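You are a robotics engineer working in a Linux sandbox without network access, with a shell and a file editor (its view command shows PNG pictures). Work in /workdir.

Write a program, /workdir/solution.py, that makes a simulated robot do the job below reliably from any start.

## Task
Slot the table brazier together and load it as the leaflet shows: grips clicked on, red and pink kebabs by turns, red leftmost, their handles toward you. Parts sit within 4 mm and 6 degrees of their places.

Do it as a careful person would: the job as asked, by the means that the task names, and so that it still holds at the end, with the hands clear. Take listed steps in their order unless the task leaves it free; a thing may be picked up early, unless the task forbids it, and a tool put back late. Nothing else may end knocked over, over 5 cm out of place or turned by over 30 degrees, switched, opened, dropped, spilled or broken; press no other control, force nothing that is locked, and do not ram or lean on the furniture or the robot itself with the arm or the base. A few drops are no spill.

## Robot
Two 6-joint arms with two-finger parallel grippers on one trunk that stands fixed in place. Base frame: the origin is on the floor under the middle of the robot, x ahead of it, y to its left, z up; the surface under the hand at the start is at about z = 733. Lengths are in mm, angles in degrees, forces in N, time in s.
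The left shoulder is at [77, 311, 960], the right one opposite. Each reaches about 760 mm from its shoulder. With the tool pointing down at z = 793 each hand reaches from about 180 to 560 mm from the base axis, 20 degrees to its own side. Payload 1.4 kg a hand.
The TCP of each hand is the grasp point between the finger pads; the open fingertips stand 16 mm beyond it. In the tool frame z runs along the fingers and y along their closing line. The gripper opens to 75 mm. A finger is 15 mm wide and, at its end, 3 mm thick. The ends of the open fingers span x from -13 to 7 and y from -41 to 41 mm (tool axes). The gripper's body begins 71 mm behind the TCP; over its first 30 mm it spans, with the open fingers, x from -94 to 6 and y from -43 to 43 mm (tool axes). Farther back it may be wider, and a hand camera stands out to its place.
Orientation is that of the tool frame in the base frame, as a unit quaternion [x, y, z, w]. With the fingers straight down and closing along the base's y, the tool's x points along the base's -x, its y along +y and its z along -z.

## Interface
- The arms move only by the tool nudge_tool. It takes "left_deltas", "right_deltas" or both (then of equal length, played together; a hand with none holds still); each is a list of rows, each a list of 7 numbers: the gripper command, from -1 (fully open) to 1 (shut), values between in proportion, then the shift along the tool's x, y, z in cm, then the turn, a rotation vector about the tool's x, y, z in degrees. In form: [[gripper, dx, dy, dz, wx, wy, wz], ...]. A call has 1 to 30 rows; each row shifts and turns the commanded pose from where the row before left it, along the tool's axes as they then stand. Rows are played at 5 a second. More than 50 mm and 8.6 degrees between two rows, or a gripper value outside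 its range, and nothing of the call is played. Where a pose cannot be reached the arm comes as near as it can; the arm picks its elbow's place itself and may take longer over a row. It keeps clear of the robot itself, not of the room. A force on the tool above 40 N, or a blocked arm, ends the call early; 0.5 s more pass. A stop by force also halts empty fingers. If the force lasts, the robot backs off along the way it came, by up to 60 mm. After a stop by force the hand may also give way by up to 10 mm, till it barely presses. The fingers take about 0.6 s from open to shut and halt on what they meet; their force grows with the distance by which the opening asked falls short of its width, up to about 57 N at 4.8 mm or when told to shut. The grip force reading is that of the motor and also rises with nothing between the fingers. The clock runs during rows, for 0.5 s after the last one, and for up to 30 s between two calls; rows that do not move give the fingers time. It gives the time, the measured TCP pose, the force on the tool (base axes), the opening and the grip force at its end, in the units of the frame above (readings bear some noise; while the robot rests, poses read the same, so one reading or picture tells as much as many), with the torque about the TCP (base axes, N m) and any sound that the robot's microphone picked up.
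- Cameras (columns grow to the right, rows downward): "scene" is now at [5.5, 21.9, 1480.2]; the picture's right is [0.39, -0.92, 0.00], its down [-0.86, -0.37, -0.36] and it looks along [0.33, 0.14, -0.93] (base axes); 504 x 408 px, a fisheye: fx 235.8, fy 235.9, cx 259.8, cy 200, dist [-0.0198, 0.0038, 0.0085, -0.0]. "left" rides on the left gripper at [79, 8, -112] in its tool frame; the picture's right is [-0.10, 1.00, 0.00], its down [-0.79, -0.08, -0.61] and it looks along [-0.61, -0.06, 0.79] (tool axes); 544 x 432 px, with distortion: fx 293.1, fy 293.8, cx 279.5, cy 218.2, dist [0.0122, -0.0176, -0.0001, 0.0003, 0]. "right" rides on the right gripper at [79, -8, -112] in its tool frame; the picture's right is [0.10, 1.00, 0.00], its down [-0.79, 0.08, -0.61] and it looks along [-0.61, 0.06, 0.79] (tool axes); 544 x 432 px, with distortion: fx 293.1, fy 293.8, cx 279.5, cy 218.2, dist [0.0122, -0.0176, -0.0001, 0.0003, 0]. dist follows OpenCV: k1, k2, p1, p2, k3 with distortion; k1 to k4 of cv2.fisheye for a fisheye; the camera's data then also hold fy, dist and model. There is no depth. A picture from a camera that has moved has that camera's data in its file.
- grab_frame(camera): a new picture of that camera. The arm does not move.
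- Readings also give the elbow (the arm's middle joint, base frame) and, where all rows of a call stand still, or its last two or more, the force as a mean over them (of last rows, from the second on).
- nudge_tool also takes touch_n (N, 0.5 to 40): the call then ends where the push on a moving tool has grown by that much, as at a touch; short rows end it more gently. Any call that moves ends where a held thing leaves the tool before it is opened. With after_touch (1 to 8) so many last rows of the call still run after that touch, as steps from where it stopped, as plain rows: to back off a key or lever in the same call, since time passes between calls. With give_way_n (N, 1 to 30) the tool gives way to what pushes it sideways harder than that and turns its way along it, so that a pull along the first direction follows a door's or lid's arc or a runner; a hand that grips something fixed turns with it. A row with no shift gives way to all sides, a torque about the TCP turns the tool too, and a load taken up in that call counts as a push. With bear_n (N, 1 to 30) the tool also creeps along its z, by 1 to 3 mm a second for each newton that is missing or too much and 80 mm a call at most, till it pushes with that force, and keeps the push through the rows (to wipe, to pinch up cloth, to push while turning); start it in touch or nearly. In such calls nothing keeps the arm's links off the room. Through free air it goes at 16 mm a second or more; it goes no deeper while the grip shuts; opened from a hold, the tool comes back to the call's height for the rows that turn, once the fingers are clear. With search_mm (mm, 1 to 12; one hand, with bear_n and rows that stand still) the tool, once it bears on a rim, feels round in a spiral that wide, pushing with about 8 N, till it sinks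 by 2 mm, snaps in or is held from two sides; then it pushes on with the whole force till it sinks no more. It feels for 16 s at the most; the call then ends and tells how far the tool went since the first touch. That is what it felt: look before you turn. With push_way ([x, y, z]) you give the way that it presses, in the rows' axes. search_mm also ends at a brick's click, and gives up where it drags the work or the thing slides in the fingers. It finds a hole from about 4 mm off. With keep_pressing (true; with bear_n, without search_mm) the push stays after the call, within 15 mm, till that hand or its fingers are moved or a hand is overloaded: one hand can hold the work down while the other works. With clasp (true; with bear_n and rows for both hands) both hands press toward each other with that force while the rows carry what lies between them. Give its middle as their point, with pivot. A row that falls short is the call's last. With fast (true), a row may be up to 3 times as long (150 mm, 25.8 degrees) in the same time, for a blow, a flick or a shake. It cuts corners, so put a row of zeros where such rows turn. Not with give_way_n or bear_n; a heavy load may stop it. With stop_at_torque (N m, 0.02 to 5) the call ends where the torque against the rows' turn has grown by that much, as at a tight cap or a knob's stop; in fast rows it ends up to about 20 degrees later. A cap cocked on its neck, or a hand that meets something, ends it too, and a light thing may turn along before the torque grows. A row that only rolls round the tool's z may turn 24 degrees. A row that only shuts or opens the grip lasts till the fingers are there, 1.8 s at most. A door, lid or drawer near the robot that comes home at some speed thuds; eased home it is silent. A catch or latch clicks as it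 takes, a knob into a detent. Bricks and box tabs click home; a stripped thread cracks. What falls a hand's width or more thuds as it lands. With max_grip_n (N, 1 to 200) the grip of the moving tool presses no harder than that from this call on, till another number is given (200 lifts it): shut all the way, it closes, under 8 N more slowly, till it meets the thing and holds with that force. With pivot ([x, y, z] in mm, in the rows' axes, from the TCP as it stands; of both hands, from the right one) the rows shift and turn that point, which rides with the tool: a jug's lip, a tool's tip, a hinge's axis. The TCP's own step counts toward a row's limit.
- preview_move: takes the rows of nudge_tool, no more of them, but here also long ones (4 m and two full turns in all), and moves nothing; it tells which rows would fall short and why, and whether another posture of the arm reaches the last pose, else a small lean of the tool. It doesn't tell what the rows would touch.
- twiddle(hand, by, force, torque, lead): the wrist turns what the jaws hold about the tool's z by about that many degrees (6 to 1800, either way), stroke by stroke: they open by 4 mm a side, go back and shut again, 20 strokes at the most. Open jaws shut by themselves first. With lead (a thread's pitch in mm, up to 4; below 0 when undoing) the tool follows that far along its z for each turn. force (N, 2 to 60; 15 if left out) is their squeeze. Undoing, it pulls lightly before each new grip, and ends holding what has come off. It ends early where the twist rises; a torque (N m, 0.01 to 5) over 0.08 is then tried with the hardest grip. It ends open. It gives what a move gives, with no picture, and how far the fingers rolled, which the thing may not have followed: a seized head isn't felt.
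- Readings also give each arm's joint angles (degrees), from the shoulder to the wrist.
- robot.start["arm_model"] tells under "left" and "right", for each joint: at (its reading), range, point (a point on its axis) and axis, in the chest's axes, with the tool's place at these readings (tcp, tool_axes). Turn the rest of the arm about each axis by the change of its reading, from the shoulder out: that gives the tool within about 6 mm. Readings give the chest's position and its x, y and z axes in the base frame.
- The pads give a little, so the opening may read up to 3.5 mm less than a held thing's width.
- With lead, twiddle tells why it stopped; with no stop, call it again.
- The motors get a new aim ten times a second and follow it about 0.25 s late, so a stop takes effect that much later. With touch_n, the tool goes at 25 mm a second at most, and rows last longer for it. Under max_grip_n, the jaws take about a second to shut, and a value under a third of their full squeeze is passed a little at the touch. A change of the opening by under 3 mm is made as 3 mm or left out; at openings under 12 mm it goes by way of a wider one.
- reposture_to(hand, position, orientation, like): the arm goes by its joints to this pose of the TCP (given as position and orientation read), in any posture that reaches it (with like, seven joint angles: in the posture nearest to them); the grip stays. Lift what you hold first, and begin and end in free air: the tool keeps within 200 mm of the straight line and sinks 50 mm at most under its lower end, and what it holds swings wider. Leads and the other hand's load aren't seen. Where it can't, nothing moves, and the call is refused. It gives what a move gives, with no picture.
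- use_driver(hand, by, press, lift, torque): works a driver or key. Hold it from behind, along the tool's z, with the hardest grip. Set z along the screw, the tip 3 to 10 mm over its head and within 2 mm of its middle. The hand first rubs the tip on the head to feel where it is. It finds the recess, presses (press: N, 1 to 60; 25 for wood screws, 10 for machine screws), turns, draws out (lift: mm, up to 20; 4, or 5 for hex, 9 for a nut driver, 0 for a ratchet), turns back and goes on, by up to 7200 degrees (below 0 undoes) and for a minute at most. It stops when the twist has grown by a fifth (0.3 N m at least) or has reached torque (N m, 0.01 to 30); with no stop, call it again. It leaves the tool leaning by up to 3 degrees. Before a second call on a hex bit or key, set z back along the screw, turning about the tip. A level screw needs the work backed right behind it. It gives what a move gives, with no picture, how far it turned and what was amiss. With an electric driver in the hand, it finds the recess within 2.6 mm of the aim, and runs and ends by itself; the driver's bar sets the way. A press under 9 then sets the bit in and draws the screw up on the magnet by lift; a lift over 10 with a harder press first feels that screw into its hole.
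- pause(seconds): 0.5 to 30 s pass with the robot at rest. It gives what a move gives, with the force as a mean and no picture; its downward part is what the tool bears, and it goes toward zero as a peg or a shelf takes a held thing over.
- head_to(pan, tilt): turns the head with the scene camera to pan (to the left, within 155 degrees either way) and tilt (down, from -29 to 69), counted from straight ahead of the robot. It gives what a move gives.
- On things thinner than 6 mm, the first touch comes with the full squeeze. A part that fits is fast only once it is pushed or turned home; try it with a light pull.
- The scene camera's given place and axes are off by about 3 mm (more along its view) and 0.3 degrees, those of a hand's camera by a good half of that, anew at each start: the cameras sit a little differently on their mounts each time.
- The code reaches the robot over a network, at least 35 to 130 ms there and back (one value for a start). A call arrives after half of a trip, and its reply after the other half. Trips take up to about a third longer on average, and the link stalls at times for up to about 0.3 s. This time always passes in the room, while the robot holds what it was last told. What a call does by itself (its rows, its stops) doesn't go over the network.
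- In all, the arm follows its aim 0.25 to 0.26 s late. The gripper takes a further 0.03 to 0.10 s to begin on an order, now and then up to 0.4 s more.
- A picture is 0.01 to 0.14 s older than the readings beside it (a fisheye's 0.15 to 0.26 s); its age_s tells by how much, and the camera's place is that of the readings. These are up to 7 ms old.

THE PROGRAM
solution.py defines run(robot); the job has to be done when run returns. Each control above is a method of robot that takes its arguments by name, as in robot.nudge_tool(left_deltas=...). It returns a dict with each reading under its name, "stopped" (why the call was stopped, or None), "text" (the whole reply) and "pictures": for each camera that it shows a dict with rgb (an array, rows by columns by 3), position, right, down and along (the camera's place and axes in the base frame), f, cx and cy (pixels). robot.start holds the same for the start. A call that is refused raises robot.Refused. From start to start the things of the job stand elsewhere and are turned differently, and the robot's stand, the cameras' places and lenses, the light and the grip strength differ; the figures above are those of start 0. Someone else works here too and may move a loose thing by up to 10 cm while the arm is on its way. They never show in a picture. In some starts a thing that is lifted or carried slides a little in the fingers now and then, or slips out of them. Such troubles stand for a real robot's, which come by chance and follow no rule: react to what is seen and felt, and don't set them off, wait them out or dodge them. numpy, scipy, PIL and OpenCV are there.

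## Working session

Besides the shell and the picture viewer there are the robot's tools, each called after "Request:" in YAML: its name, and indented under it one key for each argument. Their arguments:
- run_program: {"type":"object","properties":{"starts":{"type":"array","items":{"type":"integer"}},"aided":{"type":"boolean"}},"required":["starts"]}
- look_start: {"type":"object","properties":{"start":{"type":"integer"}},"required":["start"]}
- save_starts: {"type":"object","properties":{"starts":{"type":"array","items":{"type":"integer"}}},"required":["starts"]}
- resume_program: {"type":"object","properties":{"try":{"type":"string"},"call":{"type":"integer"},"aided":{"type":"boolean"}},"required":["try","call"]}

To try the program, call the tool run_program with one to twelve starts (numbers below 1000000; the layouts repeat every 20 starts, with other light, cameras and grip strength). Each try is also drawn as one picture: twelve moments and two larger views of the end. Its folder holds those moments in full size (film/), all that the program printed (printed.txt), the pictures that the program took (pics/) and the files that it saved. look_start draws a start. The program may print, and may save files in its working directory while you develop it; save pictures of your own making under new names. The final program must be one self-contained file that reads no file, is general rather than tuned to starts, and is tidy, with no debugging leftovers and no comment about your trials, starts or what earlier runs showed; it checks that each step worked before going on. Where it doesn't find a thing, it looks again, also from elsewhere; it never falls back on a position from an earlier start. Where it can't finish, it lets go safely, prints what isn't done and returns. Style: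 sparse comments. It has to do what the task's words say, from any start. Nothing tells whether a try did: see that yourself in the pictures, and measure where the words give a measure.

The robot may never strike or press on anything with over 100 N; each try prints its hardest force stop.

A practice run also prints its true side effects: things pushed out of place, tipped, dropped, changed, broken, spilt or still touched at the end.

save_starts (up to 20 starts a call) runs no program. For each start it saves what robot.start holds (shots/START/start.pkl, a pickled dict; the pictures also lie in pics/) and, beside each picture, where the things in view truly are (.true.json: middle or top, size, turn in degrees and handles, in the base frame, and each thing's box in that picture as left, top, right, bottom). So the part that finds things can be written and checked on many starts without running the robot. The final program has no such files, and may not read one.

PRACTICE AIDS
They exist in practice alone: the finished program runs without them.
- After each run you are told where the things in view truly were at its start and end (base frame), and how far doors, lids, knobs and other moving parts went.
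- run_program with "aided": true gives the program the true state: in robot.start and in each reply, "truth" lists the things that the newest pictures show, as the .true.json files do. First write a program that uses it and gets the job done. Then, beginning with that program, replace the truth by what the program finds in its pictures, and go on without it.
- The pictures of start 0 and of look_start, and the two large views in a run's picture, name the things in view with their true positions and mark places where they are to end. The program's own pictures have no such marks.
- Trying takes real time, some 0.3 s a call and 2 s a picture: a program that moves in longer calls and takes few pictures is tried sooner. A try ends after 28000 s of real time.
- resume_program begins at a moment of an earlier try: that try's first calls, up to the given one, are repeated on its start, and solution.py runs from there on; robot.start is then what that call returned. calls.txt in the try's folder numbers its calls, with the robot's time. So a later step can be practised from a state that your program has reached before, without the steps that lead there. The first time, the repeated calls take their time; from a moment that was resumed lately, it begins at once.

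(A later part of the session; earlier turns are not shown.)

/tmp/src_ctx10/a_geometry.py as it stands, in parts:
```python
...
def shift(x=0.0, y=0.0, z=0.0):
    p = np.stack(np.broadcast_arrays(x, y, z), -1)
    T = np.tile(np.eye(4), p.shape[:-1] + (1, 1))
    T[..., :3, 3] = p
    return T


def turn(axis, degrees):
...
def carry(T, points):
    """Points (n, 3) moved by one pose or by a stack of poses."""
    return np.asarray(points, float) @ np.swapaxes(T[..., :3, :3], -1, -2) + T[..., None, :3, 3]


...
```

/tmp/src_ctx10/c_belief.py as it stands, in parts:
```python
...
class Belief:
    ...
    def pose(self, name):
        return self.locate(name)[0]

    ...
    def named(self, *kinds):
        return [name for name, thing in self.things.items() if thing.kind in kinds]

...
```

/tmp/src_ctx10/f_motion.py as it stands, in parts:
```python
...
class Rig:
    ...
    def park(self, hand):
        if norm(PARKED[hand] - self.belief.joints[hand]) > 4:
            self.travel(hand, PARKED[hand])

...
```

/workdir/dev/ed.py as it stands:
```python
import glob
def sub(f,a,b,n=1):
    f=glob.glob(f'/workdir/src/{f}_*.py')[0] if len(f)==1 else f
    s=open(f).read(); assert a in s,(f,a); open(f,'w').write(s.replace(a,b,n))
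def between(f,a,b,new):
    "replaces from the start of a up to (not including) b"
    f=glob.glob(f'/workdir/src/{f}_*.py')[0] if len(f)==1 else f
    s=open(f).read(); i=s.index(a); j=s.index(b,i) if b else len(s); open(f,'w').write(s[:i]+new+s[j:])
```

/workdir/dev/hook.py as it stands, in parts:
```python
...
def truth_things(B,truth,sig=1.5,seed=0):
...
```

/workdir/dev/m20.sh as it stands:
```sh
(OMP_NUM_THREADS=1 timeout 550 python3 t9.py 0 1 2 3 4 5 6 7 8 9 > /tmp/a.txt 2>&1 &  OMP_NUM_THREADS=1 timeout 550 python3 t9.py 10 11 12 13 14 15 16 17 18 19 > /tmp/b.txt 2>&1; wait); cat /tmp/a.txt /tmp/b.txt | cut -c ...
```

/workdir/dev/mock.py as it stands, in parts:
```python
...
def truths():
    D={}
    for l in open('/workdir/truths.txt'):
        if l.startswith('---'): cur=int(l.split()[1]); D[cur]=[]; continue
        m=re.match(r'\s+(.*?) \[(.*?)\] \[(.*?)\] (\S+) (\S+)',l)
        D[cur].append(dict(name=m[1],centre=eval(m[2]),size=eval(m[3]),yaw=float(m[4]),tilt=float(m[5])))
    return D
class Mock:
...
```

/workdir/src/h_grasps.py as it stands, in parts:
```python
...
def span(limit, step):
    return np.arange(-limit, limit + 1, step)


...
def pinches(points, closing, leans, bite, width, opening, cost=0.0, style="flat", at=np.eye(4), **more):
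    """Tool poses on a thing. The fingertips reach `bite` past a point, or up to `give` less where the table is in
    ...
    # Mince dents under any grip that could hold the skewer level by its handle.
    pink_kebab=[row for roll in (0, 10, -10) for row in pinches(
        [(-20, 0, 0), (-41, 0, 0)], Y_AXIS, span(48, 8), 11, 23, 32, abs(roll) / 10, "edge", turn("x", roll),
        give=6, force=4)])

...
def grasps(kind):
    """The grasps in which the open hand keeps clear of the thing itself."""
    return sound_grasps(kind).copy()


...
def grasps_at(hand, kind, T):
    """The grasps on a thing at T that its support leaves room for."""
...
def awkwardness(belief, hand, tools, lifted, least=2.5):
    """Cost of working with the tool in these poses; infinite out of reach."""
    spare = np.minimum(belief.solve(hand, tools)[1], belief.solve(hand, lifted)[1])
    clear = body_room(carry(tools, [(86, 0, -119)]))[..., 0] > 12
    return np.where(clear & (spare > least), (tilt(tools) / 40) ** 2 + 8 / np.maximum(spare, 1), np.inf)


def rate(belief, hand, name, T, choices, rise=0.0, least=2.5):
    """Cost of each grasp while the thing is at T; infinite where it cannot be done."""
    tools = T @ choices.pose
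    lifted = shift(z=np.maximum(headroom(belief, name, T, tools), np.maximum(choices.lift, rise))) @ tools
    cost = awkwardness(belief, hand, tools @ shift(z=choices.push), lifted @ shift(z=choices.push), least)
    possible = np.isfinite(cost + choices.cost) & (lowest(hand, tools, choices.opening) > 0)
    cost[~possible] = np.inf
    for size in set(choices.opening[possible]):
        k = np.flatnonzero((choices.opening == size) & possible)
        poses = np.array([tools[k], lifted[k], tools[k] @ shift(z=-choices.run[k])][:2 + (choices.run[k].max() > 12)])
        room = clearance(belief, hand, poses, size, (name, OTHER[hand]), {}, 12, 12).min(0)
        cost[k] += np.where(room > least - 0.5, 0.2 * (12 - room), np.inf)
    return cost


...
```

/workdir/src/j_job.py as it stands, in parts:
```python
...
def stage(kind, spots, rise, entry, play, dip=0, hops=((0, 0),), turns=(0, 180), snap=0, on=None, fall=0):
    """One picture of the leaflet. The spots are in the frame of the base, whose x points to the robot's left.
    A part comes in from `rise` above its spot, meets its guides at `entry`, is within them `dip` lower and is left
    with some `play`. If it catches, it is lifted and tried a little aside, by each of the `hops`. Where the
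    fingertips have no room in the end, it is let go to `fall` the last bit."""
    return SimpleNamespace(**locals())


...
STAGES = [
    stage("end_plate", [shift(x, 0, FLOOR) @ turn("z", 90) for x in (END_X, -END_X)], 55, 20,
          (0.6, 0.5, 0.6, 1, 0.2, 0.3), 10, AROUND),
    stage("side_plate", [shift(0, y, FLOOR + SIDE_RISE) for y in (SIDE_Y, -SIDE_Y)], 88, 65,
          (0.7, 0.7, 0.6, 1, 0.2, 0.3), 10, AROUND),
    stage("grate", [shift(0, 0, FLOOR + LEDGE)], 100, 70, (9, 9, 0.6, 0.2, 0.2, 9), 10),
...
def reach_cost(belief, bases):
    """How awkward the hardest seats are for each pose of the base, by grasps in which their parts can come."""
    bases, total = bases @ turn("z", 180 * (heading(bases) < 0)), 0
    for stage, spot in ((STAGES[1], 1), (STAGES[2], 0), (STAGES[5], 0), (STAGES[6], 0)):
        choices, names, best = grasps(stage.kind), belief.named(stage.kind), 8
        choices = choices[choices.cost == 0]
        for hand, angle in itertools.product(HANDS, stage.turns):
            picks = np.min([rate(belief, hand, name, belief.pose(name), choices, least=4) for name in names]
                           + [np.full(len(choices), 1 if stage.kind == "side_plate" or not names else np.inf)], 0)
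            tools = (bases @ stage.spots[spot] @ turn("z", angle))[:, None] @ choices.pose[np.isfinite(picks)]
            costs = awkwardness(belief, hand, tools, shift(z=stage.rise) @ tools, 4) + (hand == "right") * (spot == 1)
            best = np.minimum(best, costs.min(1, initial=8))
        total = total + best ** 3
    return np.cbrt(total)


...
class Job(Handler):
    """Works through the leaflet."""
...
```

```bash
cd /workdir; diff bak/src_ctx10/h_grasps.py src/h_grasps.py | head -150; cat src/b_shapes.py
```

```text
7,8c7,8
< GRASP = np.dtype([("pose", float, (4, 4)), ("held", float, (4, 4)), ("cost", float), ("give", float), ("push", float),
<                   ("lift", float), ("width", float), ("opening", float), ("force", float), ("style", "U5")])
---
> GRASP = np.dtype([("pose", float, (4, 4)), ("held", float, (4, 4)), ("style", "U5")] + [
>     (field, float) for field in ("cost", "give", "run", "push", "lift", "width", "opening", "force")])
16c16,21
< def pinches(points, closing, leans, bite, width, opening, give=0.0, cost=0.0, force=200, style="flat", at=np.eye(4)):
---
> def grasp(pose, held, style, cost, width, opening, give=0.0, run=12.0, push=0.0, lift=40.0, force=200):
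>     """The tool comes along its z for `run`, to `pose` on the thing and `push` beyond; once lifted, it is at `held`."""
>     return tuple(map(locals().get, GRASP.names))
> 
> 
> def pinches(points, closing, leans, bite, width, opening, cost=0.0, style="flat", at=np.eye(4), **more):
22c27
<         rows.append((T, T, cost + 0.5 * (k > 0), give, 0, 40, width, opening, force, style))
---
>         rows.append(grasp(T, T, style, cost + 0.5 * (k > 0), width, opening, **more))
29c34
<     for face, sign, skew, lean in itertools.product((1, -1), (1, -1), span(60, 5), span(45, 15)):
---
>     for face, sign, skew, lean in itertools.product((1, -1), (1, -1), span(35, 5), span(45, 15)):
40c45
<         rows.append((T @ shift(z=depth), held, cost, 0, push, 75, 4, opening, 200, "ledge"))
---
>         rows.append(grasp(T @ shift(z=depth), held, "skew", cost, 4, opening, push=push, lift=75))
44,45c49,55
< def askew_pinches():
<     """Pinches on the tab of an end plate that stands too far off for an upright hand."""
---
> RIMS = [shift(x, 0, z) @ turn("y", angle) for x, z, angle in (
>     (0, 0, 180), (60, 0, 180), (-60, 0, 180), (90, 15, 90), (-90, 15, -90), (0, TAB_TOP, 0),
>     (46, 95, 0), (-46, 95, 0), (79, 95, 0), (-79, 95, 0))]
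> 
> 
> def rim_pinches():
>     """Pinches on the raised rims of a fallen end plate, askew like those on its ledge."""
47,49c57,61
<     for (square, *_), skew in itertools.product(pinches([(0, 0, 117)], Y_AXIS, span(30, 15), 8, 3, 24), (10, 17, 24)):
<         rows += [(square @ shift(z=8) @ turn("x", a) @ shift(z=-8), square, 2 + skew / 4, 0, 0, 50, 3, 24, 200, "askew")
<                  for a in (skew, -skew)]
---
>     for rim, skew in itertools.product(RIMS, (22, 29, 36, -22, -29, -36)):
>         for square, *_ in pinches([(0, 0, 0)], Y_AXIS, span(40, 20), 14, 3, 20, at=rim):
>             T = square @ shift(z=9) @ turn("x", skew) @ shift(z=-9)
>             cost = 2.5 + (skew / 20) ** 2 + abs(rim[0, 3]) / 60
>             rows.append(grasp(T, square, "skew", cost, 3, 20, run=28, lift=110))
57c69,71
<     + ledge_pinches() + askew_pinches(),
---
>     + pinches([(0, 0, 110)], X_AXIS, span(40, 10), 8, 30, 46, 1.5, "edge")
>     + [row for rim in RIMS[:3] for row in pinches([(0, 0, 0)], Y_AXIS, span(40, 20), 24, 3, 24, 1, at=rim)]
>     + ledge_pinches() + rim_pinches(),
59c73
<     grate=pinches([(0, 0, 19)], X_AXIS, span(32, 8), 8, 6, 28),
---
>     grate=pinches([(0, 0, 19)], X_AXIS, span(32, 8), 11, 5.5, 28),
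61,62c75,79
<         [(0, 0, 0), (22, 0, 0), (-22, 0, 0)], Y_AXIS, span(60, 10), 3, 36, opening, 0, cost, 20, "edge")],
<     grip=pinches([(0, 0, 16)], Y_AXIS, span(40, 10), 8, 13, 30)
---
>         [(0, 0, 0), (22, 0, 0), (-22, 0, 0)], Y_AXIS, span(60, 10), 11, 36, opening, cost, "edge", give=7, force=20)]
>     + [row for roll, width in ((0, 36), (30, 31), (-30, 31)) for row in pinches(
>         [(x, 0, 0) for x in (0, 15, -15, 30, -30)], Y_AXIS, span(40, 20), 1, width, width + 10, 3, "edge",
>         turn("x", roll), force=20)],
>     grip=pinches([(0, 0, 16)], Y_AXIS, span(40, 10), 11, 13, 30, give=4)
64,66c81,83
<        pinches([(0, 0, 0)], X_AXIS, span(30, 10), 6, 60, 75, 5, style="ends", at=shift(z=10) @ at)
<        + pinches([(0, 0, 0)], Y_AXIS, span(15, 15), 6, 26, 42, 5, style="width", at=shift(z=13) @ at)],
<     red_kebab=pinches([(-112, 0, 0), (-125, 0, 0)], Y_AXIS, span(48, 8), 8, 15, 32, force=22),
---
>        pinches([(0, 0, 0)], X_AXIS, span(30, 10), 6, 60, 75, 0, "ends", shift(z=10) @ at, give=5)
>        + pinches([(0, 0, 0)], Y_AXIS, span(15, 15), 6, 26, 42, 0, "width", shift(z=13) @ at, give=5)],
>     red_kebab=pinches([(-112, 0, 0), (-125, 0, 0)], Y_AXIS, span(48, 8), 11, 15, 32, give=4, force=22),
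69c86,87
<         [(-20, 0, 0), (-41, 0, 0)], Y_AXIS, span(48, 8), 6, 23, 32, 0, abs(roll) / 10, 4, "edge", turn("x", roll))])
---
>         [(-20, 0, 0), (-41, 0, 0)], Y_AXIS, span(48, 8), 11, 23, 32, abs(roll) / 10, "edge", turn("x", roll),
>         give=6, force=4)])
73a92,96
>     def sound(g):
>         hand, own = hand_shape("left", g.opening), carry(inv(g.pose @ shift(z=g.push)), SHAPES[kind].skin)
>         body = inside(hand, own[own[:, 2] < -67]).min(initial=9)
>         return body > 1 and inside(SHAPES[kind], carry(g.pose, hand.skin)).min() > 0.2
> 
75c98
<     return choices[[inside(SHAPES[kind], carry(g.pose, hand_shape("left", g.opening).skin)).min() > 0.2 for g in choices]]
---
>     return choices[list(map(sound, choices))]
92c115
<     """The grasps that the table leaves on a thing at T."""
---
>     """The grasps on a thing at T that its support leaves room for."""
95c118,120
<     back = np.maximum(TIP_GAP - lowest(hand, tools, choices.opening), 0) / np.maximum(-tools[:, 2, 2], 1e-3)
---
>     support = max(carry(T, SHAPES[kind].corners)[:, 2].min() - TABLE - 1.5, 0) * (choices.give > 0)
>     back = np.maximum(support + TIP_GAP - lowest(hand, tools, choices.opening), 0) / np.maximum(-tools[:, 2, 2], 1e-3)
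>     choices.cost[(choices.style == "skew") & (T[2, 2] > 0.9)] = np.inf
97c122,123
<     choices.pose, choices.held = (poses @ shift(z=-np.minimum(back, choices.give)) for poses in (choices.pose, choices.held))
---
>     retreat = shift(z=-np.minimum(back, choices.give))
>     choices.pose, choices.held = choices.pose @ retreat, choices.held @ retreat
114a141,144
> def tilt(tools):
>     return np.arccos(np.clip(-tools[..., 2, 2], -1, 1)) / DEG
> 
> 
118d147
<     tilt = np.arccos(np.clip(-tools[..., 2, 2], -1, 1)) / DEG
120c149
<     return np.where(clear & (spare > least), (tilt / 40) ** 2 + 8 / np.maximum(spare, 1), np.inf)
---
>     return np.where(clear & (spare > least), (tilt(tools) / 40) ** 2 + 8 / np.maximum(spare, 1), np.inf)
132c161,162
<         room = clearance(belief, hand, np.array([tools[k], lifted[k]]), size, (name, OTHER[hand]), {}, 12, 12).min(0)
---
>         poses = np.array([tools[k], lifted[k], tools[k] @ shift(z=-choices.run[k])][:2 + (choices.run[k].max() > 12)])
>         room = clearance(belief, hand, poses, size, (name, OTHER[hand]), {}, 12, 12).min(0)
143c173
< def taking_costs(giver, grasp, local, choices, costs):
---
> def taking_costs(giver, hold, local, choices, costs):
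150c180
<         apart = np.min([inside(hand_shape(giver, w), points).min((0, 2)) for w in (grasp.width, grasp.opening)], 0)
---
>         apart = np.min([inside(hand_shape(giver, w), points).min((0, 2)) for w in (hold.width, hold.opening)], 0)
from a_geometry import *  # DEV


# ---------------------------------------------------------------- shapes

# Log brightness, log red/green and log green/blue, relative to the table top.
WOOD, DARK, BROWN, RED, PINK, WHITE, ANY = range(7)
COLOURS = np.array([[0, 0, 0], [-0.8, -0.18, -0.33], [-0.4, 0.11, -0.04], [-0.45, 0.5, -0.3], [0.15, 0.05, -0.26],
                    [0.12, -0.18, -0.27], [0, 0, 0]])
UPRIGHT = turn("x", 90)
LENGTHWISE = frame((0, 1, 0), (0, 0, 1), (1, 0, 0))


class Shape:
    """Convex solids, for collisions and hiding, and the edges that a camera can see."""

    def __init__(self):
        self.solids, self.lines, self.slack = [], [], 0.35

    def solid(self, points, colour):
        self.solids.append((np.asarray(points, float), colour))

    def block(self, xs, ys, zs, colour, edges=False):
        self.solid(list(itertools.product(xs, ys, zs)), colour)
        if edges:
            self.prism([(xs[0], ys[0]), (xs[1], ys[0]), (xs[1], ys[1]), (xs[0], ys[1])], zs, colour)

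    def line(self, a, b, normals, colour, widths=(99, 99)):
        self.lines.append((np.array(a, float), np.array(b, float), unit(normals), widths, colour, self.slack))

    def prism(self, outline, span, colour, at=np.eye(4), solid=False, ends=(0, 1), face=99, creases=True):
        """Edges of an outline, drawn out along z of `at`. The material lies to the left of the outline."""
        a = np.array(outline, float)
        loops = [carry(at, np.c_[a, np.full(len(a), z)]) for z in span]
        step = np.roll(loops[0], -1, 0) - loops[0]
        axis, depth = at[:3, 2], span[1] - span[0]
        out = unit(np.cross(step, axis))
        for i in range(len(a)):
            for end in ends:
                self.line(loops[end][i], loops[end][i] + step[i], (out[i], axis * (2 * end - 1)), colour,
                          (depth, face))
            if depth > 6:
                self.line(loops[0][i], loops[1][i], (out[i - 1], out[i]), colour,
                          norm(step[[i - 1, i]]) * creases)
        if solid:
            self.solid(np.vstack(loops), colour)

    def finish(self, spacing=12.0):
        self.hulls = [hull(points.tobytes(), spacing) for points, _ in self.solids]
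        self.planes = np.vstack([planes for planes, _ in self.hulls])
        self.counts = np.array([len(planes) for planes, _ in self.hulls])
        self.colours = np.array([colour for _, colour in self.solids])
        self.skin = np.vstack([skin for _, skin in self.hulls])
        self.corners = np.vstack([points for points, _ in self.solids])
        self.middle = (self.corners.min(0) + self.corners.max(0)) / 2
        self.radius = norm(self.corners - self.middle).max()
        rows = []
        for k, (a, b, normals, widths, colour, slack) in enumerate(self.lines):
            length = norm(b - a)
            n = int(np.clip(length / 3, 1, 6 + length / 10))
            rows += [np.r_[a + (b - a) * (i + 0.75) / (n + 0.5), (b - a) / length, normals.ravel(), widths,
                           length / n, colour, k + slack / 10] for i in range(n)]
        self.samples = np.array(rows).reshape(-1, 17)
        return self


@functools.lru_cache(maxsize=4000)
def hull(raw, spacing):
    """Face planes of a convex solid, and points spread over its edges and faces."""
    points = np.frombuffer(raw).reshape(-1, 3)
    convex = ConvexHull(points)
    planes = convex.equations[np.unique(convex.equations.round(3), axis=0, return_index=True)[1]]
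    skin = [points]
    pairs = {tuple(sorted(pair)) for face in convex.simplices for pair in itertools.combinations(face, 2)}
    for i, j in sorted(pairs):
        faces = (np.abs(points[[i, j]] @ planes[:, :3].T + planes[:, 3]) < 0.05).all(0).sum()
        n = int(norm(points[i] - points[j]) / (spacing if faces > 1 else 2 * spacing))
        skin.append(np.linspace(points[i], points[j], n + 2)[1:-1])
    skin = np.vstack(skin)
    extra = skin[len(points):]
    extra = extra[np.unique((extra / (0.6 * spacing)).round(), axis=0, return_index=True)[1]]
    return planes, np.vstack([points, extra])


def mirrored(half):
    return half + [(-x, z) for x, z in half[::-1]]


def rounded(x, y, r, n=4):
    quarter = [(x - r + r * np.cos(t * DEG), y - r + r * np.sin(t * DEG)) for t in np.linspace(0, 90, n)]
    return mirrored([(a, -b) for a, b in quarter[::-1]] + quarter)


def circle(r, n, x=0.0, y=0.0, phase=0.0):
    t = (phase + np.arange(n) * 360 / n) * DEG
    return np.c_[x + r * np.cos(t), y + r * np.sin(t)]


FLOOR, END_X, SIDE_Y, LEDGE, TAB_TOP, SIDE_RISE, NOTCH = 9.0, 122.0, 65.0, 35.0, 125.0, 30.0, 67.0
NOTCHES = (-95, -57, -19, 19, 57, 95)


def base_shape():
    s = Shape()
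    s.block((-148, 148), (-100.5, 100.5), (4, FLOOR), DARK)
    s.prism(rounded(150, 102.5, 10), (12, 17.3), DARK, ends=(1,), face=0)
    for a in (1, -1):
        s.block((-144, 144), sorted((a * 98.5, a * 102.5)), (5.5, 17.3), DARK)
        s.block(sorted((a * 146, a * 150)), (-96, 96), (5.5, 17.3), DARK)
        for b in (1, -1):
            x0, x1 = a * END_X - 8, a * END_X + 8
            s.block((x0, x1), sorted((b * 70, b * 97)), (FLOOR, 29), ANY)
            for x, out in ((x0, -1), (x1, 1)):
                s.line((x, b * 70, 29), (x, b * 97, 29), ((out, 0, 0), UP), ANY, (25, 4))
            s.line((x0, b * 97, 29), (x1, b * 97, 29), ((0, b, 0), UP), ANY, (25, 4))
    s.slack = 1.3
    s.prism(rounded(150, 102.5, 10), (10, 15), DARK, ends=(0,))
    return s.finish(20)


def end_plate_shape():
    s = Shape()
    s.prism(mirrored([(90, 0), (90, 91), (86, 95), (70, 95), (67, 92), (67, 60), (63, 60), (63, 92), (60, 95),
                      (15, 95), (15, 121), (11, TAB_TOP)]), (-1.5, 1.5), DARK, UPRIGHT)
    for xs, zs in [((-90, 90), (0, 60)), ((-63, 63), (60, 95)), ((67, 90), (60, 95)), ((-90, -67), (60, 95)),
                   ((-15, 15), (95, TAB_TOP))]:
        s.block(xs, (-1.5, 1.5), zs, DARK)
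    s.block((-45, 45), (-16, 16), (LEDGE - 4, LEDGE), DARK, edges=True)
    return s.finish()


def side_plate_shape():
    s = Shape()
    half = [(117, 0), (120, 3), (120, 30), (124, 30), (124, 3), (127, 0), (140, 0), (140, 71), (136, 75)]
    for x in NOTCHES[:2:-1]:
        half += [(x + 9, 75), (x + 6, NOTCH), (x - 6, NOTCH), (x - 9, 75)]
    s.prism(mirrored(half), (-1.5, 1.5), ANY, UPRIGHT)
    for x in range(-90, 91, 30):
        s.prism(circle(4.5, 8, x, 28)[::-1], (-1.5, 1.5), ANY, UPRIGHT)
    for xs, zs in [((-120, 120), (0, 30)), ((124, 140), (0, 30)), ((-140, -124), (0, 30)), ((-140, 140), (30, NOTCH))]:
        s.block(xs, (-1.5, 1.5), zs, ANY)
    for a, b in zip((-148,) + NOTCHES, NOTCHES + (148,)):
        s.block((a + 8, b - 8), (-1.5, 1.5), (NOTCH, 75), ANY)
    return s.finish()


def grate_shape():
    s = Shape()
    s.prism(mirrored([(113.7, -58.4), (113.7, 58.4)]), (0, 3), DARK, face=7)
    bars = np.linspace(-55.3, 55.3, 9)
    for y in bars:
        s.block((-114, 114), (y - 3, y + 3), (0, 3), DARK)
    for x in (-110, 0, 110):
        s.block((x - 3.7, x + 3.7), (-58.4, 58.4), (0, 3), DARK)
    for a in (1, -1):
        x0, x1 = sorted((a * 3.5, a * 106.2))
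        for y0, y1 in zip(bars[:-1] + 3, bars[1:] - 3):
            s.prism([(x0, y0), (x0, y1), (x1, y1), (x1, y0)], (0, 3), DARK, face=7)
        for y in (-22.5, 22.5):
            s.block(sorted((a * 36, a * 97)), (y - 3, y + 3), (3, 12), DARK)
    s.block((-2.2, 2.2), (-13.5, 13.5), (3, 31.5), DARK, edges=True)
    return s.finish(20)


def briquette_shape():
    s = Shape()
    s.prism(circle(18, 6), (-43, 43), DARK, LENGTHWISE, solid=True)
    return s.finish()


def grip_shape():
    s = Shape()
    s.prism(mirrored([(29.6, 0.4), (29.6, 25.6)]), (-6.1, 6.1), BROWN, UPRIGHT, solid=True)
    return s.finish(8)


def kebab_shape(meat, radius):
    s = Shape()
    s.slack = 0.55
    s.prism(rounded(7.3, 6.1, 2.5, 3), (-159.3, -96), BROWN, LENGTHWISE, solid=True, face=0, creases=False)
    for xs in ((-96, -48), (48, 89.5)):
        s.block(xs, (-4.6, 4.6), (-1, 1), ANY, edges=True)
    s.slack = 1.3
    s.prism(circle(radius, 10), (-52, 52), meat, LENGTHWISE, solid=True, ends=(), face=0, creases=False)
    return s.finish()


def tray_shape():
    s = Shape()
    s.block((-142, 142), (-149, 149), (0, 4), WHITE)
    s.slack = 1.2
    s.prism(rounded(144, 151, 14), (3, 10), WHITE, face=0)
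    for a in (1, -1):
        s.block((-138, 138), sorted((a * 147, a * 151)), (0, 11), WHITE)
        s.block(sorted((a * 140, a * 144)), (-145, 145), (0, 11), WHITE)
    return s.finish(30)


RACK_PITCH, RACK_FLOOR = 55.0, 6.0


def rack_shape():
    s = Shape()
    for x in (-40, 40):
        s.block((x - 9, x + 9), (-28, 3 * RACK_PITCH + 28), (0, RACK_FLOOR), ANY)
        for k in range(4):
            s.block((x - 9, x + 9), (k * RACK_PITCH - 11, k * RACK_PITCH + 11), (RACK_FLOOR, 22), ANY)
    return s.finish(30)


def leaflet_shape():
    s = Shape()
    s.prism(mirrored([(210, 0), (210, 306)]), (-5, 0), WHITE, turn("x", 59), solid=True, ends=(1,))
    s.solid([(x, y, z) for x in (-210, 210) for y, z in ((5, 0), (160, 0), (160, 250))], WHITE)
    return s.finish(60)


SHAPES = dict(base=base_shape(), end_plate=end_plate_shape(), side_plate=side_plate_shape(), grate=grate_shape(),
              briquette=briquette_shape(), grip=grip_shape(), red_kebab=kebab_shape(RED, 14.4),
              pink_kebab=kebab_shape(PINK, 11.9), tray=tray_shape(), rack=rack_shape(), leaflet=leaflet_shape())

# Corners of the finger on the +y side, with its pad at y = 0.
FINGER_OUTER = np.array([[6.4, 2.2, 16], [6.2, 6.9, -9.7], [7.3, 18.5, -41.5], [7.8, 22.1, -51.7]])
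FINGER_BACK = np.array([[-5.2, 0, 15.8], [-17.6, 0, 1.6], [-33.4, 1.2, -14.5]])


@functools.lru_cache(maxsize=200)
def hand_shape(hand, opening):
    s = Shape()
    for a in (1, -1):
        def moved(points):
            return (np.array(points, float) + (0, opening / 2, 0)) * (1, a, 1)
        s.solid(moved([(x, y, z) for z, thick, back in ((16, 3, -5.5), (-10, 6.5, -33))
                       for x in (6.5, back) for y in (0, thick)]), DARK)
        s.solid(moved([(x, y, z) for z, thick, back in ((-10, 6.5, -33), (-53, 23, -80))
                       for x in (6.5, back) for y in (0, thick)]), DARK)
        s.solid(moved(list(itertools.product((-94, 6.5), (-35 if a == SIDE[hand] else 2, 23), (-70, -53)))), DARK)
        for p, q in zip(FINGER_OUTER, FINGER_OUTER[1:]):
            s.line(*moved([p, q]), ((1, 0, 0), (0, a, 0.2)), DARK)
        for p, q in zip(FINGER_BACK, FINGER_BACK[1:]):
            s.line(*moved([p, q]), ((0, -a, 0), (-0.7, 0, 0.7)), DARK)
    s.block((-94, 10), (-43, 43), (-82, -68), DARK)
    s.block((-94, -73), (-20, 20), (-103, -82), DARK)
    s.solid([(x, y, z) for x, y in circle(31, 8, -44) for z in (-195, -82)], DARK)
    s.body = len(s.solids)
    s.block((73, 99), (8 * SIDE[hand] - 13, 8 * SIDE[hand] + 13), (-132, -106), DARK)
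    s.block((-15, 73), (-8, 8), (-145, -125), DARK)
    return s.finish(10)
```

```bash
cd /workdir/dev; cat > /tmp/e.py <<'EOF'
from ed import *
sub('h','''    pink_kebab=[row for roll in (0, 10, -10) for row in pinches(
        [(-20, 0, 0), (-41, 0, 0)], Y_AXIS, span(48, 8), 11, 23, 32, abs(roll) / 10, "edge", turn("x", roll),
        give=6, force=4)])''','''    pink_kebab=[row for roll, bite, cost in ((0, 11, 0), (0, 6, 1.2), (10, 6, 2), (-10, 6, 2)) for row in pinches(
        [(-20, 0, 0), (-41, 0, 0)], Y_AXIS, span(48, 8), bite, 23, 32, cost, "edge", turn("x", roll), give=bite - 5,
        force=4)])''')
sub('j','''        choices, names, best = grasps(stage.kind), belief.named(stage.kind), 8
        choices = choices[choices.cost == 0]
        for hand, angle in itertools.product(HANDS, stage.turns):
            picks = np.min([rate(belief, hand, name, belief.pose(name), choices, least=4) for name in names]
                           + [np.full(len(choices), 1 if stage.kind == "side_plate" or not names else np.inf)], 0)
            tools = (bases @ stage.spots[spot] @ turn("z", angle))[:, None] @ choices.pose[np.isfinite(picks)]
''','''        choices, names, best = grasps(stage.kind), belief.named(stage.kind), 8
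        plain = choices.cost == 0
        for hand, angle in itertools.product(HANDS, stage.turns):
            usable = np.full(plain.sum(), stage.kind == "side_plate" or not names)
            for name in names:
                picks = grasps_at(hand, stage.kind, belief.pose(name))[plain]
                usable |= np.isfinite(rate(belief, hand, name, belief.pose(name), picks, least=4))
            tools = (bases @ stage.spots[spot] @ turn("z", angle))[:, None] @ choices.pose[plain][usable]
''')
EOF
python3 /tmp/e.py; bash m20.sh
```

```text
0 [494.1 102. ] 2 L_L0 LR1 L0 L1 L0 L0 L1 RL0 RL1 L0 R1 R2 R0 R1 R_R_L_R_R_R_R_R_R_R_R_L_L_L_R_R_R_R_R_LOOP calls 548 pics 160 84s
1 [451.4 -81.6] 5 R_R_R_R_L0 LR1 L0 L1 L0 R0 R1 R0 LR1 R0 R1 R2 R0 R1 R_R_L_L_L_L_L_R_R_R_L_R_R_R_R_R_L_LOOP calls 543 pics 158 102s
2 [381.1   0.3] 9 R_L_R_L_L0 LR1 L0 L1 L0 L0 R1 R0 RL1 R0 R1 R2 R0 R1 R_R_R_R_R_R_R_R_R_R_R_R_R_R_R_R_R_LOOP calls 513 pics 158 70s
3 [497.8  91.4] 5 L_L0 LR1 L0 L1 L0 L0 L1 RL0 R_LR1 R0 R1 R2 R0 R1 R_R_R_R_R_R_R_R_R_R_R_R_R_R_R_R_R_R_LOOP calls 523 pics 160 77s
4 [474.7 107. ] -1 R_L0 LR1 L0 L1 L0 L0 L1 R_RL0 R_LR1 L0 R1 R2 R0 R1 R_R_R_R_L_L_R_L_R_R_R_R_R_R_L_R_R_LOOP calls 525 pics 160 73s
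5 [435.6 -56.6] 9 R_R_L0 LR1 L0 L1 L0 L0 L1 RL0 R_LR1 R0 R1 R2 R0 R1 R_R_R_R_R_R_R_R_R_R_R_R_R_R_L_L_L_LOOP calls 574 pics 160 87s
10 [470.6 106.1] 2 L_L0 L1 L0 L1 L0 L0 L1 RL0 LR1 L0 R1 R2 R0 R1 R_L_R_R_R_R_L_L_L_R_R_R_R_L_L_R_R_R_R_RLOOP calls 499 pics 158 75s
11 [496.2 108.7] 5 L_L_L0 LR1 L0 L1 L0 L0 L1 L0 LR1 L0 R1 R2 R0 R1 R_R_R_R_R_L_L_R_R_R_L_L_R_R_R_R_R_R_RLOOP calls 526 pics 158 84s
12 [418.4  15.5] 11 L_L_L0 LR1 L0 L1 L0 L0 R1 RL0 R_LR1 R0 R1 R2 R0 R1 R_R_R_R_R_R_R_R_R_R_R_R_R_R_R_R_R_LOOP calls 517 pics 160 76s
13 [476.2  84.1] -1 L_L0 LR1 L0 L1 L0 L0 L1 L0 R_LR1 L0 R1 R2 R0 R1 R_L_R_R_R_R_R_R_R_R_R_R_R_L_L_L_L_L_LLOOP calls 524 pics 158 78s
14 [498.4 110.9] 7 L_L0 L1 L0 L1 L0 L0 L1 L0 RL1 L0 R1 R2 R0 R1 R_R_R_L_R_R_R_R_L_R_R_R_R_R_R_R_R_R_R_R_LOOP calls 518 pics 156 76s
15 [421.3  33.4] 13 L_L_L_L_L_L0 LR1 L0 L1 L0 L0 R1 R0 RL1 R0 R1 R2 R0 R1 R_R_R !!Setback('no way there') calls 392 pics 100 39s
16 [459.6  -5.4] 11 L_R_L_L_LR0 LR1 L0 L1 L0 L0 R1 L0 R1 R0 R1 R2 R0 R1 R_L_L_R_R_L_L_L_L_L_R_L_L_L_L_L_L_LOOP calls 585 pics 158 102sTraceback (most recent call last):
  File "/tmp/e.py", line 1, in <module>
    from ed import *
ModuleNotFoundError: No module named 'ed'
```

```bash
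cd /workdir/dev; PYTHONPATH=. python3 /tmp/e.py && (OMP_NUM_THREADS=1 timeout 200 python3 t9.py 2 1 > /tmp/a.txt 2>&1 &  OMP_NUM_THREADS=1 timeout 200 python3 t9.py 15 16 > /tmp/b.txt 2>&1; wait); cat /tmp/a.txt /tmp/b.txt | cut -c1-200
```

```text
2 [381.1   0.3] 9 R_L_R_L_L0 LR1 L0 L1 L0 L0 R1 R0 RL1 R0 R1 R2 R0 R1 R2  calls 340 pics 95 23s
1 [451.4 -81.6] 5 R_R_R_R_L0 LR1 L0 L1 L0 R0 R1 R0 LR1 R0 R1 R2 R0 R1 R2  calls 354 pics 95 26s
15 [421.3  33.4] 13 L_L_L_L_L_L0 LR1 L0 L1 L0 L0 R1 R0 RL1 R0 R1 R2 R0 R1 R2  calls 375 pics 95 27s
16 [459.6  -5.4] 11 L_R_L_L_LR0 LR1 L0 L1 L0 L0 R1 L0 R1 R0 R1 R2 R0 R1 R2  calls 346 pics 95 27s
```

```bash
cd /workdir/dev; cat > t42.py <<'EOF'
from mock import *
from j_job import *
D=truths()
for s in [int(a) for a in sys.argv[1:]]:
    R=Job(Mock(s)); B=R.belief; truth_things(B,D[s])
    for k in HANDS: R.park(k)
    bases=np.array([shift(x,y,TABLE)@turn('z',90) for x,y in ((490,100),(490,0),(450,0),(400,0))])
    for stage, spot in ((STAGES[1], 1), (STAGES[2], 0), (STAGES[5], 0), (STAGES[6], 0)):
        choices, names = grasps(stage.kind), B.named(stage.kind)
        plain = choices.cost == 0
        for hand, angle in itertools.product(HANDS, stage.turns):
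            usable = np.full(plain.sum(), stage.kind == "side_plate" or not names)
            for name in names:
                picks = grasps_at(hand, stage.kind, B.pose(name))[plain]
                usable |= np.isfinite(rate(B, hand, name, B.pose(name), picks, least=4))
            tools = (bases @ stage.spots[spot] @ turn("z", angle))[:, None] @ choices.pose[plain][usable]
            costs = awkwardness(B, hand, tools, shift(z=stage.rise) @ tools, 4)
            print(s,stage.kind,hand,angle,plain.sum(),usable.sum(),costs.min(1,initial=8).round(1))
EOF
python3 t42.py 2
```

```text
2 side_plate left 0 16 16 [1.5 8.  2.2 1. ]
2 side_plate left 180 16 16 [1.5 8.  2.2 1. ]
2 side_plate right 0 16 16 [8.  8.  2.2 1. ]
2 side_plate right 180 16 16 [8.  8.  2.2 1. ]
2 grate left 0 18 1 [0.9 8.  8.  0.5]
2 grate left 180 18 1 [8. 8. 8. 8.]
2 grate right 0 18 0 [8. 8. 8. 8.]
2 grate right 180 18 0 [8. 8. 8. 8.]
2 red_kebab left 0 22 0 [8. 8. 8. 8.]
2 red_kebab right 0 22 1 [8.  8.  8.  0.8]
2 pink_kebab left 0 22 0 [8. 8. 8. 8.]
2 pink_kebab right 0 22 1 [8. 8. 8. 8.]
```

```bash
cd /workdir; cat src/f_motion.py
```

```text
from e_search import *  # DEV


# ---------------------------------------------------------------- motion

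class Setback(Exception):
    """A step did not work out; the job looks again and retries."""


class Lost(Setback):
    """A thing is not where it was believed to be."""

    def __init__(self, name):
        super().__init__(f"lost sight of {name}")
        self.name = name


PARKED = dict(left=np.array([56.0, -25, 28, 80, 0, 0]), right=np.array([-42.0, -25, 28, 80, 0, 0]))
JOINT_FRICTION = np.array([0.03, 0.24, 0.08, 0.22, 0.24, 0.26])
JOINT_GIVE = np.array([0.17, 0.17, 0.17, 4.0, 4.0, 4.0])


def inside(shape, points, reach=60.0):
    """Distance of points from a shape, both in its frame; exact only below `reach`."""
    flat = points.reshape(-1, 3).astype(np.float32)
    out = np.full(len(flat), reach, np.float32)
    near = np.flatnonzero(((flat > shape.corners.min(0) - reach) & (flat < shape.corners.max(0) + reach)).all(1))
    if len(near):
        planes, ends, flat = shape.planes.astype(np.float32), np.cumsum(shape.counts), flat[near].T
        heights = [(planes[a:b, :3] @ flat + planes[a:b, 3:]).max(0) for a, b in zip(ends - shape.counts, ends)]
        out[near] = np.minimum(np.min(heights, 0), reach)
    return out.reshape(points.shape[:-1])


def distance_to(belief, names, points, reach=60.0):
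    flat = points.reshape(-1, 3).astype(np.float32)
    low, high, out = flat.min(0), flat.max(0), np.full(len(flat), reach, np.float32)
    for name in names:
        T, s = belief.pose(name), belief.shape(name)
        middle = carry(T, [s.middle])[0]
        if norm(middle - np.clip(middle, low, high)) < s.radius + reach:
            T = inv(T).astype(np.float32)
            out = np.minimum(out, inside(s, flat @ T[:3, :3].T + T[:3, 3], reach))
    return out.reshape(points.shape[:-1])


def body_room(points):
    """Distance of points from the robot's trunk, deck and shoulders, less the margin that the arms keep."""
    x, y, z = np.moveaxis(points, -1, 0)
    deck = np.max([x - DECK[0] - 12, np.abs(y) - DECK[1] - 12, z - DECK[2] + 8], 0)
    return np.min([np.hypot(x + 10, y) - 90, deck, np.maximum(np.hypot(x - 75, np.abs(y) - 300) - 54, z - 1000)], 0)


def clearance(belief, hand, tools, opening=None, ignore=(), loads=None, reach=40.0, sink=0.0):
    """Least distance of the hand, its arm and what it holds from everything else, for each tool pose."""
    if loads is None:
        loads = {name: belief.relative(name, hand)[0] for name in belief.held(hand)}
    shape = hand_shape(hand, round(belief.opening[hand] if opening is None else opening))
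    skin = np.vstack([shape.skin] + [carry(T, belief.shape(name).skin) for name, T in loads.items()])
    points = carry(tools, skin)
    names = [n for n in list(belief.things) + [OTHER[hand]] if n not in ignore and n not in loads]
    sparse, own = points[..., ::5, :], arm_spheres(hand, tools)
    as_read = carry(forward(hand, belief.solve(hand, tools)[0]), np.vstack([shape.corners, skin[::7]]))
    gaps = [distance_to(belief, names, points, reach), points[..., 2] - belief.floor + sink * (skin[:, 2] > -20),
            body_room(as_read), body_room(own[..., 6:, :]) - ARM_RADII[6:] + 10,
            sparse[..., 1] - belief.fence[0], belief.fence[1] - sparse[..., 1], own[..., 1] - ARM_RADII - belief.fence[0],
            distance_to(belief, names, own, reach + 55) - ARM_RADII, own[..., 2] - ARM_RADII - TABLE,
            norm(sparse[..., None, :] - own[..., None, :2, :]).min(-1) - 35]
    if reach < 20:
        theirs = np.vstack([carry(belief.pose(name), belief.shape(name).skin) for name in names])
        theirs = theirs[norm(theirs[:, None] - tools[..., :3, 3].reshape(-1, 3)[::7]).min(1) < 200]
        gaps += [inside(shape, carry(inv(tools), theirs), reach)] * (len(theirs) > 0)
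    if OTHER[hand] not in ignore:
        other = arm_spheres(OTHER[hand], belief.pose(OTHER[hand]))
        gaps += [(norm(sparse[..., None, :] - other) - ARM_RADII).min(-1),
                 (norm(own[..., None, :] - other) - ARM_RADII - ARM_RADII[:, None]).min(-1)]
    return np.min([g.min(-1) for g in gaps], 0)


def effort(hand, a, b):
    """Roughly the seconds that a move between two sets of joint angles takes."""
    A, B = forward(hand, a), forward(hand, b)
    return np.maximum(norm(A[..., :3, 3] - B[..., :3, 3]) / 200, norm(a - b) / 45)


def plan_path(belief, hand, goal, margin=22.0):
    """Motor angles from here to the goal by a lazy roadmap search, or None."""
    start = belief.joints[hand]
    ends = belief.true_tool(hand, np.array([start, goal]))
    room = clearance(belief, hand, ends)

    def free(joints):
        tools = belief.true_tool(hand, joints)
        away = norm(tools[:, None, :3, 3] - ends[:, :3, 3])
        needed = np.minimum(margin, (room - 2.5 + 0.12 * away).min(1))
        return clearance(belief, hand, tools, reach=margin + 5) >= needed

    def joined(a, b):
        path = np.linspace(a, b, int(effort(hand, a, b) * 12) + 3)[1:-1]
        return free(path[::3]).all() and free(path).all()

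    if joined(start, goal):
        return [goal]
    rng = np.random.default_rng(1)
    for count in (60, 250):
        share = np.r_[np.zeros(4), np.ones(4), np.clip(rng.uniform(-0.2, 1.2, count), 0, 1)]
        offsets = np.c_[rng.normal(-20, 50, count), rng.normal(0, 50, count), rng.uniform(0, 220, count)]
        offsets = np.vstack([np.outer([30, 60, 100, 150] * 2, UP), offsets])
        tilts = np.vstack([np.zeros((8, 6)), np.c_[np.zeros((count, 3)), rng.normal(0, count / 15 + 8, (count, 3))]])
        tools = shift(*offsets.T) @ belief.true_tool(hand, start + share[:, None] * (goal - start)) @ from_vector(tilts)
        nodes, spare = belief.solve(hand, tools)
        nodes = nodes[spare > 2]
        nodes = np.vstack([start, goal, nodes[free(nodes)] if len(nodes) else nodes])
        cost = effort(hand, nodes[:, None], nodes[None]) + 0.3
        cost[0, 1] = cost[1, 0] = np.inf
        checked = set()
        while len(checked) < 150:
            length, before = dijkstra(np.where(np.isfinite(cost), cost, 0), indices=1, return_predecessors=True)
            if not np.isfinite(length[0]):
                break
            route = [0]
            while route[-1] != 1:
                route.append(before[route[-1]])
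            for i, j in zip(route, route[1:]):
                if (i, j) not in checked:
                    checked.add((i, j))
                    if not joined(nodes[i], nodes[j]):
                        cost[i, j] = cost[j, i] = np.inf
                        break
            else:
                return list(nodes[route[1:]])
    return None


class Rig:
    """The robot's arms and cameras, tied to the belief."""

    def __init__(self, robot):
        self.robot, self.belief, self.heard = robot, Belief(), ""
        self.tool, self.lens, self.aim, self.command, self.drag, self.trim, self.asked = ({} for _ in range(7))
        self.take(robot.start)
        for camera, picture in robot.start["pictures"].items():
            self.mount(camera, picture)
        for hand in HANDS:
            self.aim[hand] = self.command[hand] = self.belief.joints[hand]
            self.drag[hand], self.trim[hand], self.asked[hand] = np.zeros(6), np.zeros(6), 75.0

    def take(self, reply):
        self.reply = reply
        self.heard += str(reply.get("heard") or "")
        for hand in HANDS:
            T = shift(*reply[hand + "_position"])
            T[:3, :3] = Rotation.from_quat(reply[hand + "_orientation"]).as_matrix()
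            self.tool[hand] = T
            self.belief.read(hand, T, reply[hand + "_grip_width"])
        return reply

    def mount(self, camera, picture):
        C = frame(picture["right"], picture["down"], picture["along"], picture["position"])
        C[:3, :3] = Rotation.from_matrix(C[:3, :3]).as_matrix()
        if camera in HANDS:
            C = inv(self.tool[camera]) @ C
            if norm(C[:3, 3] - CAMERA_PLACE[camera]) < 4:
                C[:3, 3] = CAMERA_PLACE[camera]
        self.belief.mounts[camera], self.lens[camera] = C, View(camera, picture)

    def picture(self, camera):
        picture = self.robot.grab_frame(camera=camera)["pictures"][camera]
        if camera not in HANDS:
            self.mount(camera, picture)
        return View(camera, picture)

    def play(self, hand, commands, **options):
        """Sends the steps between commanded motor angles as rows. Returns why the move was stopped, or None."""
        far, angle = gap(forward(hand, commands[:-1]), forward(hand, commands[1:]))
        counts = np.maximum(far / 47, angle / 8).astype(int) + 1
        pieces = [np.linspace(a, b, n, False) for a, b, n in zip(commands, commands[1:], counts)]
        poses = forward(hand, np.vstack(pieces + [commands[-1]]))
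        steps = to_vector(inv(poses[:-1]) @ poses[1:]) * (0.1, 0.1, 0.1, 1, 1, 1)
        rows = np.c_[np.full(len(steps), 1 - self.asked[hand] / 37.5), steps].tolist()
        for k in range(0, len(rows), 30):
            try:
                reply = self.take(self.robot.nudge_tool(**{hand + "_deltas": rows[k:k + 30]}, **options))
                stopped = reply["stopped"] or "out of reach" * ("out of reach" in reply["text"])
            except self.robot.Refused:
                stopped = "refused"
            if stopped:
                self.take_over(hand)
                return stopped
        return None

    def take_over(self, hand):
        """Goes on from where the robot itself has left the hand."""
        self.aim[hand] = self.belief.joints[hand]
        self.command[hand] = self.aim[hand] + self.lead(hand, self.aim[hand]) + self.drag[hand]

    def lead(self, hand, joints):
        """What the command needs beyond the motor angles to bear the load."""
        return self.trim[hand] - JOINT_GIVE * self.belief.torques(hand, joints, links=False)

    def follow(self, hand, path, speed=220.0, contact=False, **options):
        """Moves through motor angles, leading each joint by its friction. In contact the lag is kept."""
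        knots = [self.aim[hand]] + list(path)
        dense = np.vstack([np.linspace(a, b, 30)[k > 0:] for k, (a, b) in enumerate(zip(knots, knots[1:]))])
        tools = forward(hand, dense)
        far, angle = gap(tools[:-1], tools[1:])
        rows = np.r_[0, np.cumsum(np.maximum(far / (speed / 5), angle / min(7.0, speed / 15)) + 1e-6)]
        steps = np.ones(int(rows[-1]) + 1)
        if len(steps) > 2:
            steps = np.r_[0.5, steps, 0.4]
        marks = np.r_[0, np.cumsum(steps), steps.sum()] * rows[-1] / steps.sum()
        joints = np.column_stack([np.interp(marks, rows, column) for column in dense.T])
        drags = [self.drag[hand]]
        for step in np.diff(joints, axis=0):
            drags.append(np.clip(drags[-1] + 4 * step, -JOINT_FRICTION, JOINT_FRICTION))
        commands = joints + drags + self.lead(hand, joints)
        commands[0] = self.command[hand]
        commands[1:] = np.clip(commands[1:], *LIMITS)
        self.aim[hand], self.drag[hand], self.command[hand] = joints[-1], drags[-1], commands[-1]
        stopped = self.play(hand, commands, **options)
        if not contact and not stopped:
            miss = 0.75 * (self.aim[hand] - self.belief.joints[hand])
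            self.aim[hand] = self.aim[hand] - miss
            if self.belief.held(hand):
                self.trim[hand] = self.trim[hand] + miss
            else:
                self.command[hand] = self.command[hand] - miss
        return stopped

    def relax(self, hand):
        """Ends all pushing and bearing, so that the hand stays put when it lets go."""
        self.aim[hand], self.trim[hand], self.drag[hand] = self.belief.joints[hand], np.zeros(6), np.zeros(6)
        self.play(hand, np.linspace(self.command[hand], self.aim[hand], 4))
        self.command[hand] = self.aim[hand]

    def lag(self, hand):
        """How far the tool stands from where it was sent."""
        return self.tool[hand][:3, 3] - forward(hand, self.aim[hand])[:3, 3]

    def settle(self, hand, T, within=1.2, tries=3):
        """Takes out what the soft joints leave between the tool and T."""
        for _ in range(tries):
            A = self.belief.pose(hand)
            if max(norm((A - T)[:3, 3] * (1, 1, 0.5)), 2 * gap(A, T)[1]) < within:
                break
            if self.follow(hand, [self.belief.solve(hand, T)[0]], 60):
                raise Setback("the hand met something")

    def travel(self, hand, goal, margin=22.0):
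        """Free move around everything, to motor angles."""
        if norm(goal - self.belief.joints[hand]) < 0.3:
            return
        path = plan_path(self.belief, hand, goal, margin)
        if path is None:
            raise Setback("no way there")
        if self.follow(hand, path, 150 if self.belief.held(hand) else 220):
            raise Setback("the move was stopped")
        if gap(self.tool[hand], forward(hand, goal))[0] > 20:
            raise Setback("the arm fell short")

    def go(self, hand, T, margin=22.0):
        goal, spare = self.belief.solve(hand, T)
        if spare < 0:
            raise Setback("out of reach")
        self.travel(hand, goal, margin)

    def park(self, hand):
        if norm(PARKED[hand] - self.belief.joints[hand]) > 4:
            self.travel(hand, PARKED[hand])

    def glide(self, hand, T, speed=80.0, within=None, **options):
        """Straight move. Returns why it was stopped, or None."""
        A = self.belief.true_tool(hand, self.aim[hand])
        step = to_vector(inv(A) @ T)
        shares = np.linspace(0, 1, int(norm(step[:3]) / 15 + norm(step[3:]) / 6) + 2)[1:]
        path, spare = self.belief.solve(hand, A @ from_vector(shares[:, None] * step))
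        if spare.min() < -1.5:
            raise Setback("out of reach")
        stopped = self.follow(hand, path, speed, **options)
        if within and not stopped:
            self.settle(hand, T, within)
        return stopped

    def jaws(self, hand, opening, force=200):
        self.asked[hand] = float(np.clip(opening, 0, 75))
        self.play(hand, np.zeros((2, 6)), max_grip_n=force)
        return self.belief.opening[hand]
```

```bash
cd /workdir/dev; python3 - <<'EOF'
from ed import *
sub('h','''    support = max(carry(T, SHAPES[kind].corners)[:, 2].min() - TABLE - 1.5, 0) * (choices.give > 0)
''','''    height = carry(T, SHAPES[kind].corners)[:, 2].min() - TABLE
    support = height * (height > 2) * (choices.give > 0)
''')
sub('h','''    cost[~possible] = np.inf
    for size''','''    cost[~possible] = np.inf
    ignore = [name, OTHER[hand]] + ["tray"] * ("kebab" in name)
    for size''')
sub('h','''size, (name, OTHER[hand]), {}, 12, 12).min(0)''','''size, ignore, {}, 12, 12).min(0)''')
EOF
python3 t42.py 2 | tail -8; (OMP_NUM_THREADS=1 timeout 500 python3 t9.py 0 1 2 3 4 5 6 7 8 9 > /tmp/a.txt 2>&1 &  OMP_NUM_THREADS=1 timeout 500 python3 t9.py 10 11 12 13 14 15 16 17 18 19 > /tmp/b.txt 2>&1; wait); cat /tmp/a.txt /tmp/b.txt | cut -c1-200
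```

```text
2 grate left 0 18 1 [0.9 8.  8.  0.5]
2 grate left 180 18 1 [8. 8. 8. 8.]
2 grate right 0 18 0 [8. 8. 8. 8.]
2 grate right 180 18 0 [8. 8. 8. 8.]
2 red_kebab left 0 22 0 [8. 8. 8. 8.]
2 red_kebab right 0 22 10 [8.  0.8 0.6 0.5]
2 pink_kebab left 0 22 0 [8. 8. 8. 8.]
2 pink_kebab right 0 22 9 [8.  1.1 0.8 0.5]
0 [484.1  69.8] 2 L_L0 LR1 L0 L1 L0 L0 L1 RL0 RL1 R0 R1 R2 R0 R1 R2  calls 312 pics 89 15s
1 [467.2 -65.8] 0 R_R_R_R_L0 LR1 L0 L1 L0 R0 R1 R0 LR1 R0 R1 R2 R0 R1 R2  calls 348 pics 95 30s
2 [454.  22.] -1 L0 LR1 L0 L1 L0 L0 R1 RL0 R1 R0 R1 R2 R0 R1 R2  calls 278 pics 83 14s
3 [497.6  75.2] 5 L_L0 LR1 L0 L1 L0 L0 L1 RL0 R_LR1 R0 R1 R2 R0 R1 R2  calls 338 pics 93 18s
4 [480.8  82.4] 4 R_L0 LR1 L0 L1 L0 L0 L1 R_RL0 R_LR1 L0 R1 R2 R0 R1 R2  calls 351 pics 97 24s
5 [475.2  13.2] -1 R_L0 LR1 L0 L1 L0 L0 R1 RL0 RL1 R0 R1 R2 R0 R1 R2  calls 324 pics 89 19s
6 [488.  82.] -1 L0 LR1 L0 L1 L0 L0 L1 RL0 RL1 L0 R1 R2 R0 R1 R2  calls 294 pics 87 16s
7 [469.2 121.4] 12 L_L_L0 L1 L0 L1 L0 L0 L_L1 L_RL0 R_LR1 L0 R1 R2 R0 R1 R2  calls 352 pics 99 35s
8 [487.5  15.9] 2 R_L0 LR1 L0 L1 L0 L0 R1 RL0 LR1 R0 R1 R2 R0 R1 R2  calls 304 pics 89 18s
9 [483.6  47.4] 2 R_L_R_L0 LR1 L0 L1 L0 L0 R1 RL0 RL_R1 R0 R1 R2 R0 R1 R2  calls 364 pics 99 30s
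10 [463.5  87.9] 2 L_L0 L1 L0 L1 L0 L0 L1 RL0 LR1 L0 R1 R2 R0 R1 R2  calls 280 pics 85 16s
11 [496.8  77.4] 5 L_L_L0 LR1 L0 L1 L0 L0 L1 L0 LR1 R0 R1 R2 R0 R1 R2  calls 316 pics 89 23s
12 [425.9  25.1] 12 L_L_L0 LR1 L0 L1 L0 L0 R1 RL0 R_LR1 R0 R1 R2 R0 R1 R2  calls 333 pics 95 21s
13 [483.8  76.2] 4 L_L0 LR1 L0 L1 L0 L0 L1 L0 R_LR1 R0 R1 R2 R0 R1 R2  calls 307 pics 89 20s
14 [500.3  85.8] 7 L_L0 L1 L0 L1 L0 L0 L1 L0 RL1 L0 R1 R2 R0 R1 R2  calls 302 pics 81 15s
15 [492.4  60. ] 13 L_L_L_L0 LR1 L0 L1 L0 L0 L1 RL0 R1 R0 R1 R2 R0 R1 R2  calls 352 pics 89 19s
16 [491.4  64.7] 11 R_L_LRL0 LR1 L0 L1 L0 L0 L1 L0 R1 R0 R1 R2 R0 R1 R2  calls 335 pics 93 24s
17 [491.  90.] 4 LRL0 LR1 L0 L1 L0 L0 L1 R_RL0 R_LR1 L0 R1 R2 R0 R1 R2  calls 359 pics 103 22s
18 [465.5  10.4] -1 L_R_L_L_R_L0 LR1 L0 L1 L0 L0 R1 RL0 R1 R0 R1 R2 R0 R1 R2  calls 355 pics 99 36s
19 [487.2  42.7] 2 R_L_L0 LR1 L0 L1 L0 L0 R1 RL0 R1 R0 R1 R2 R0 R1 R2  calls 319 pics 89 25s
```

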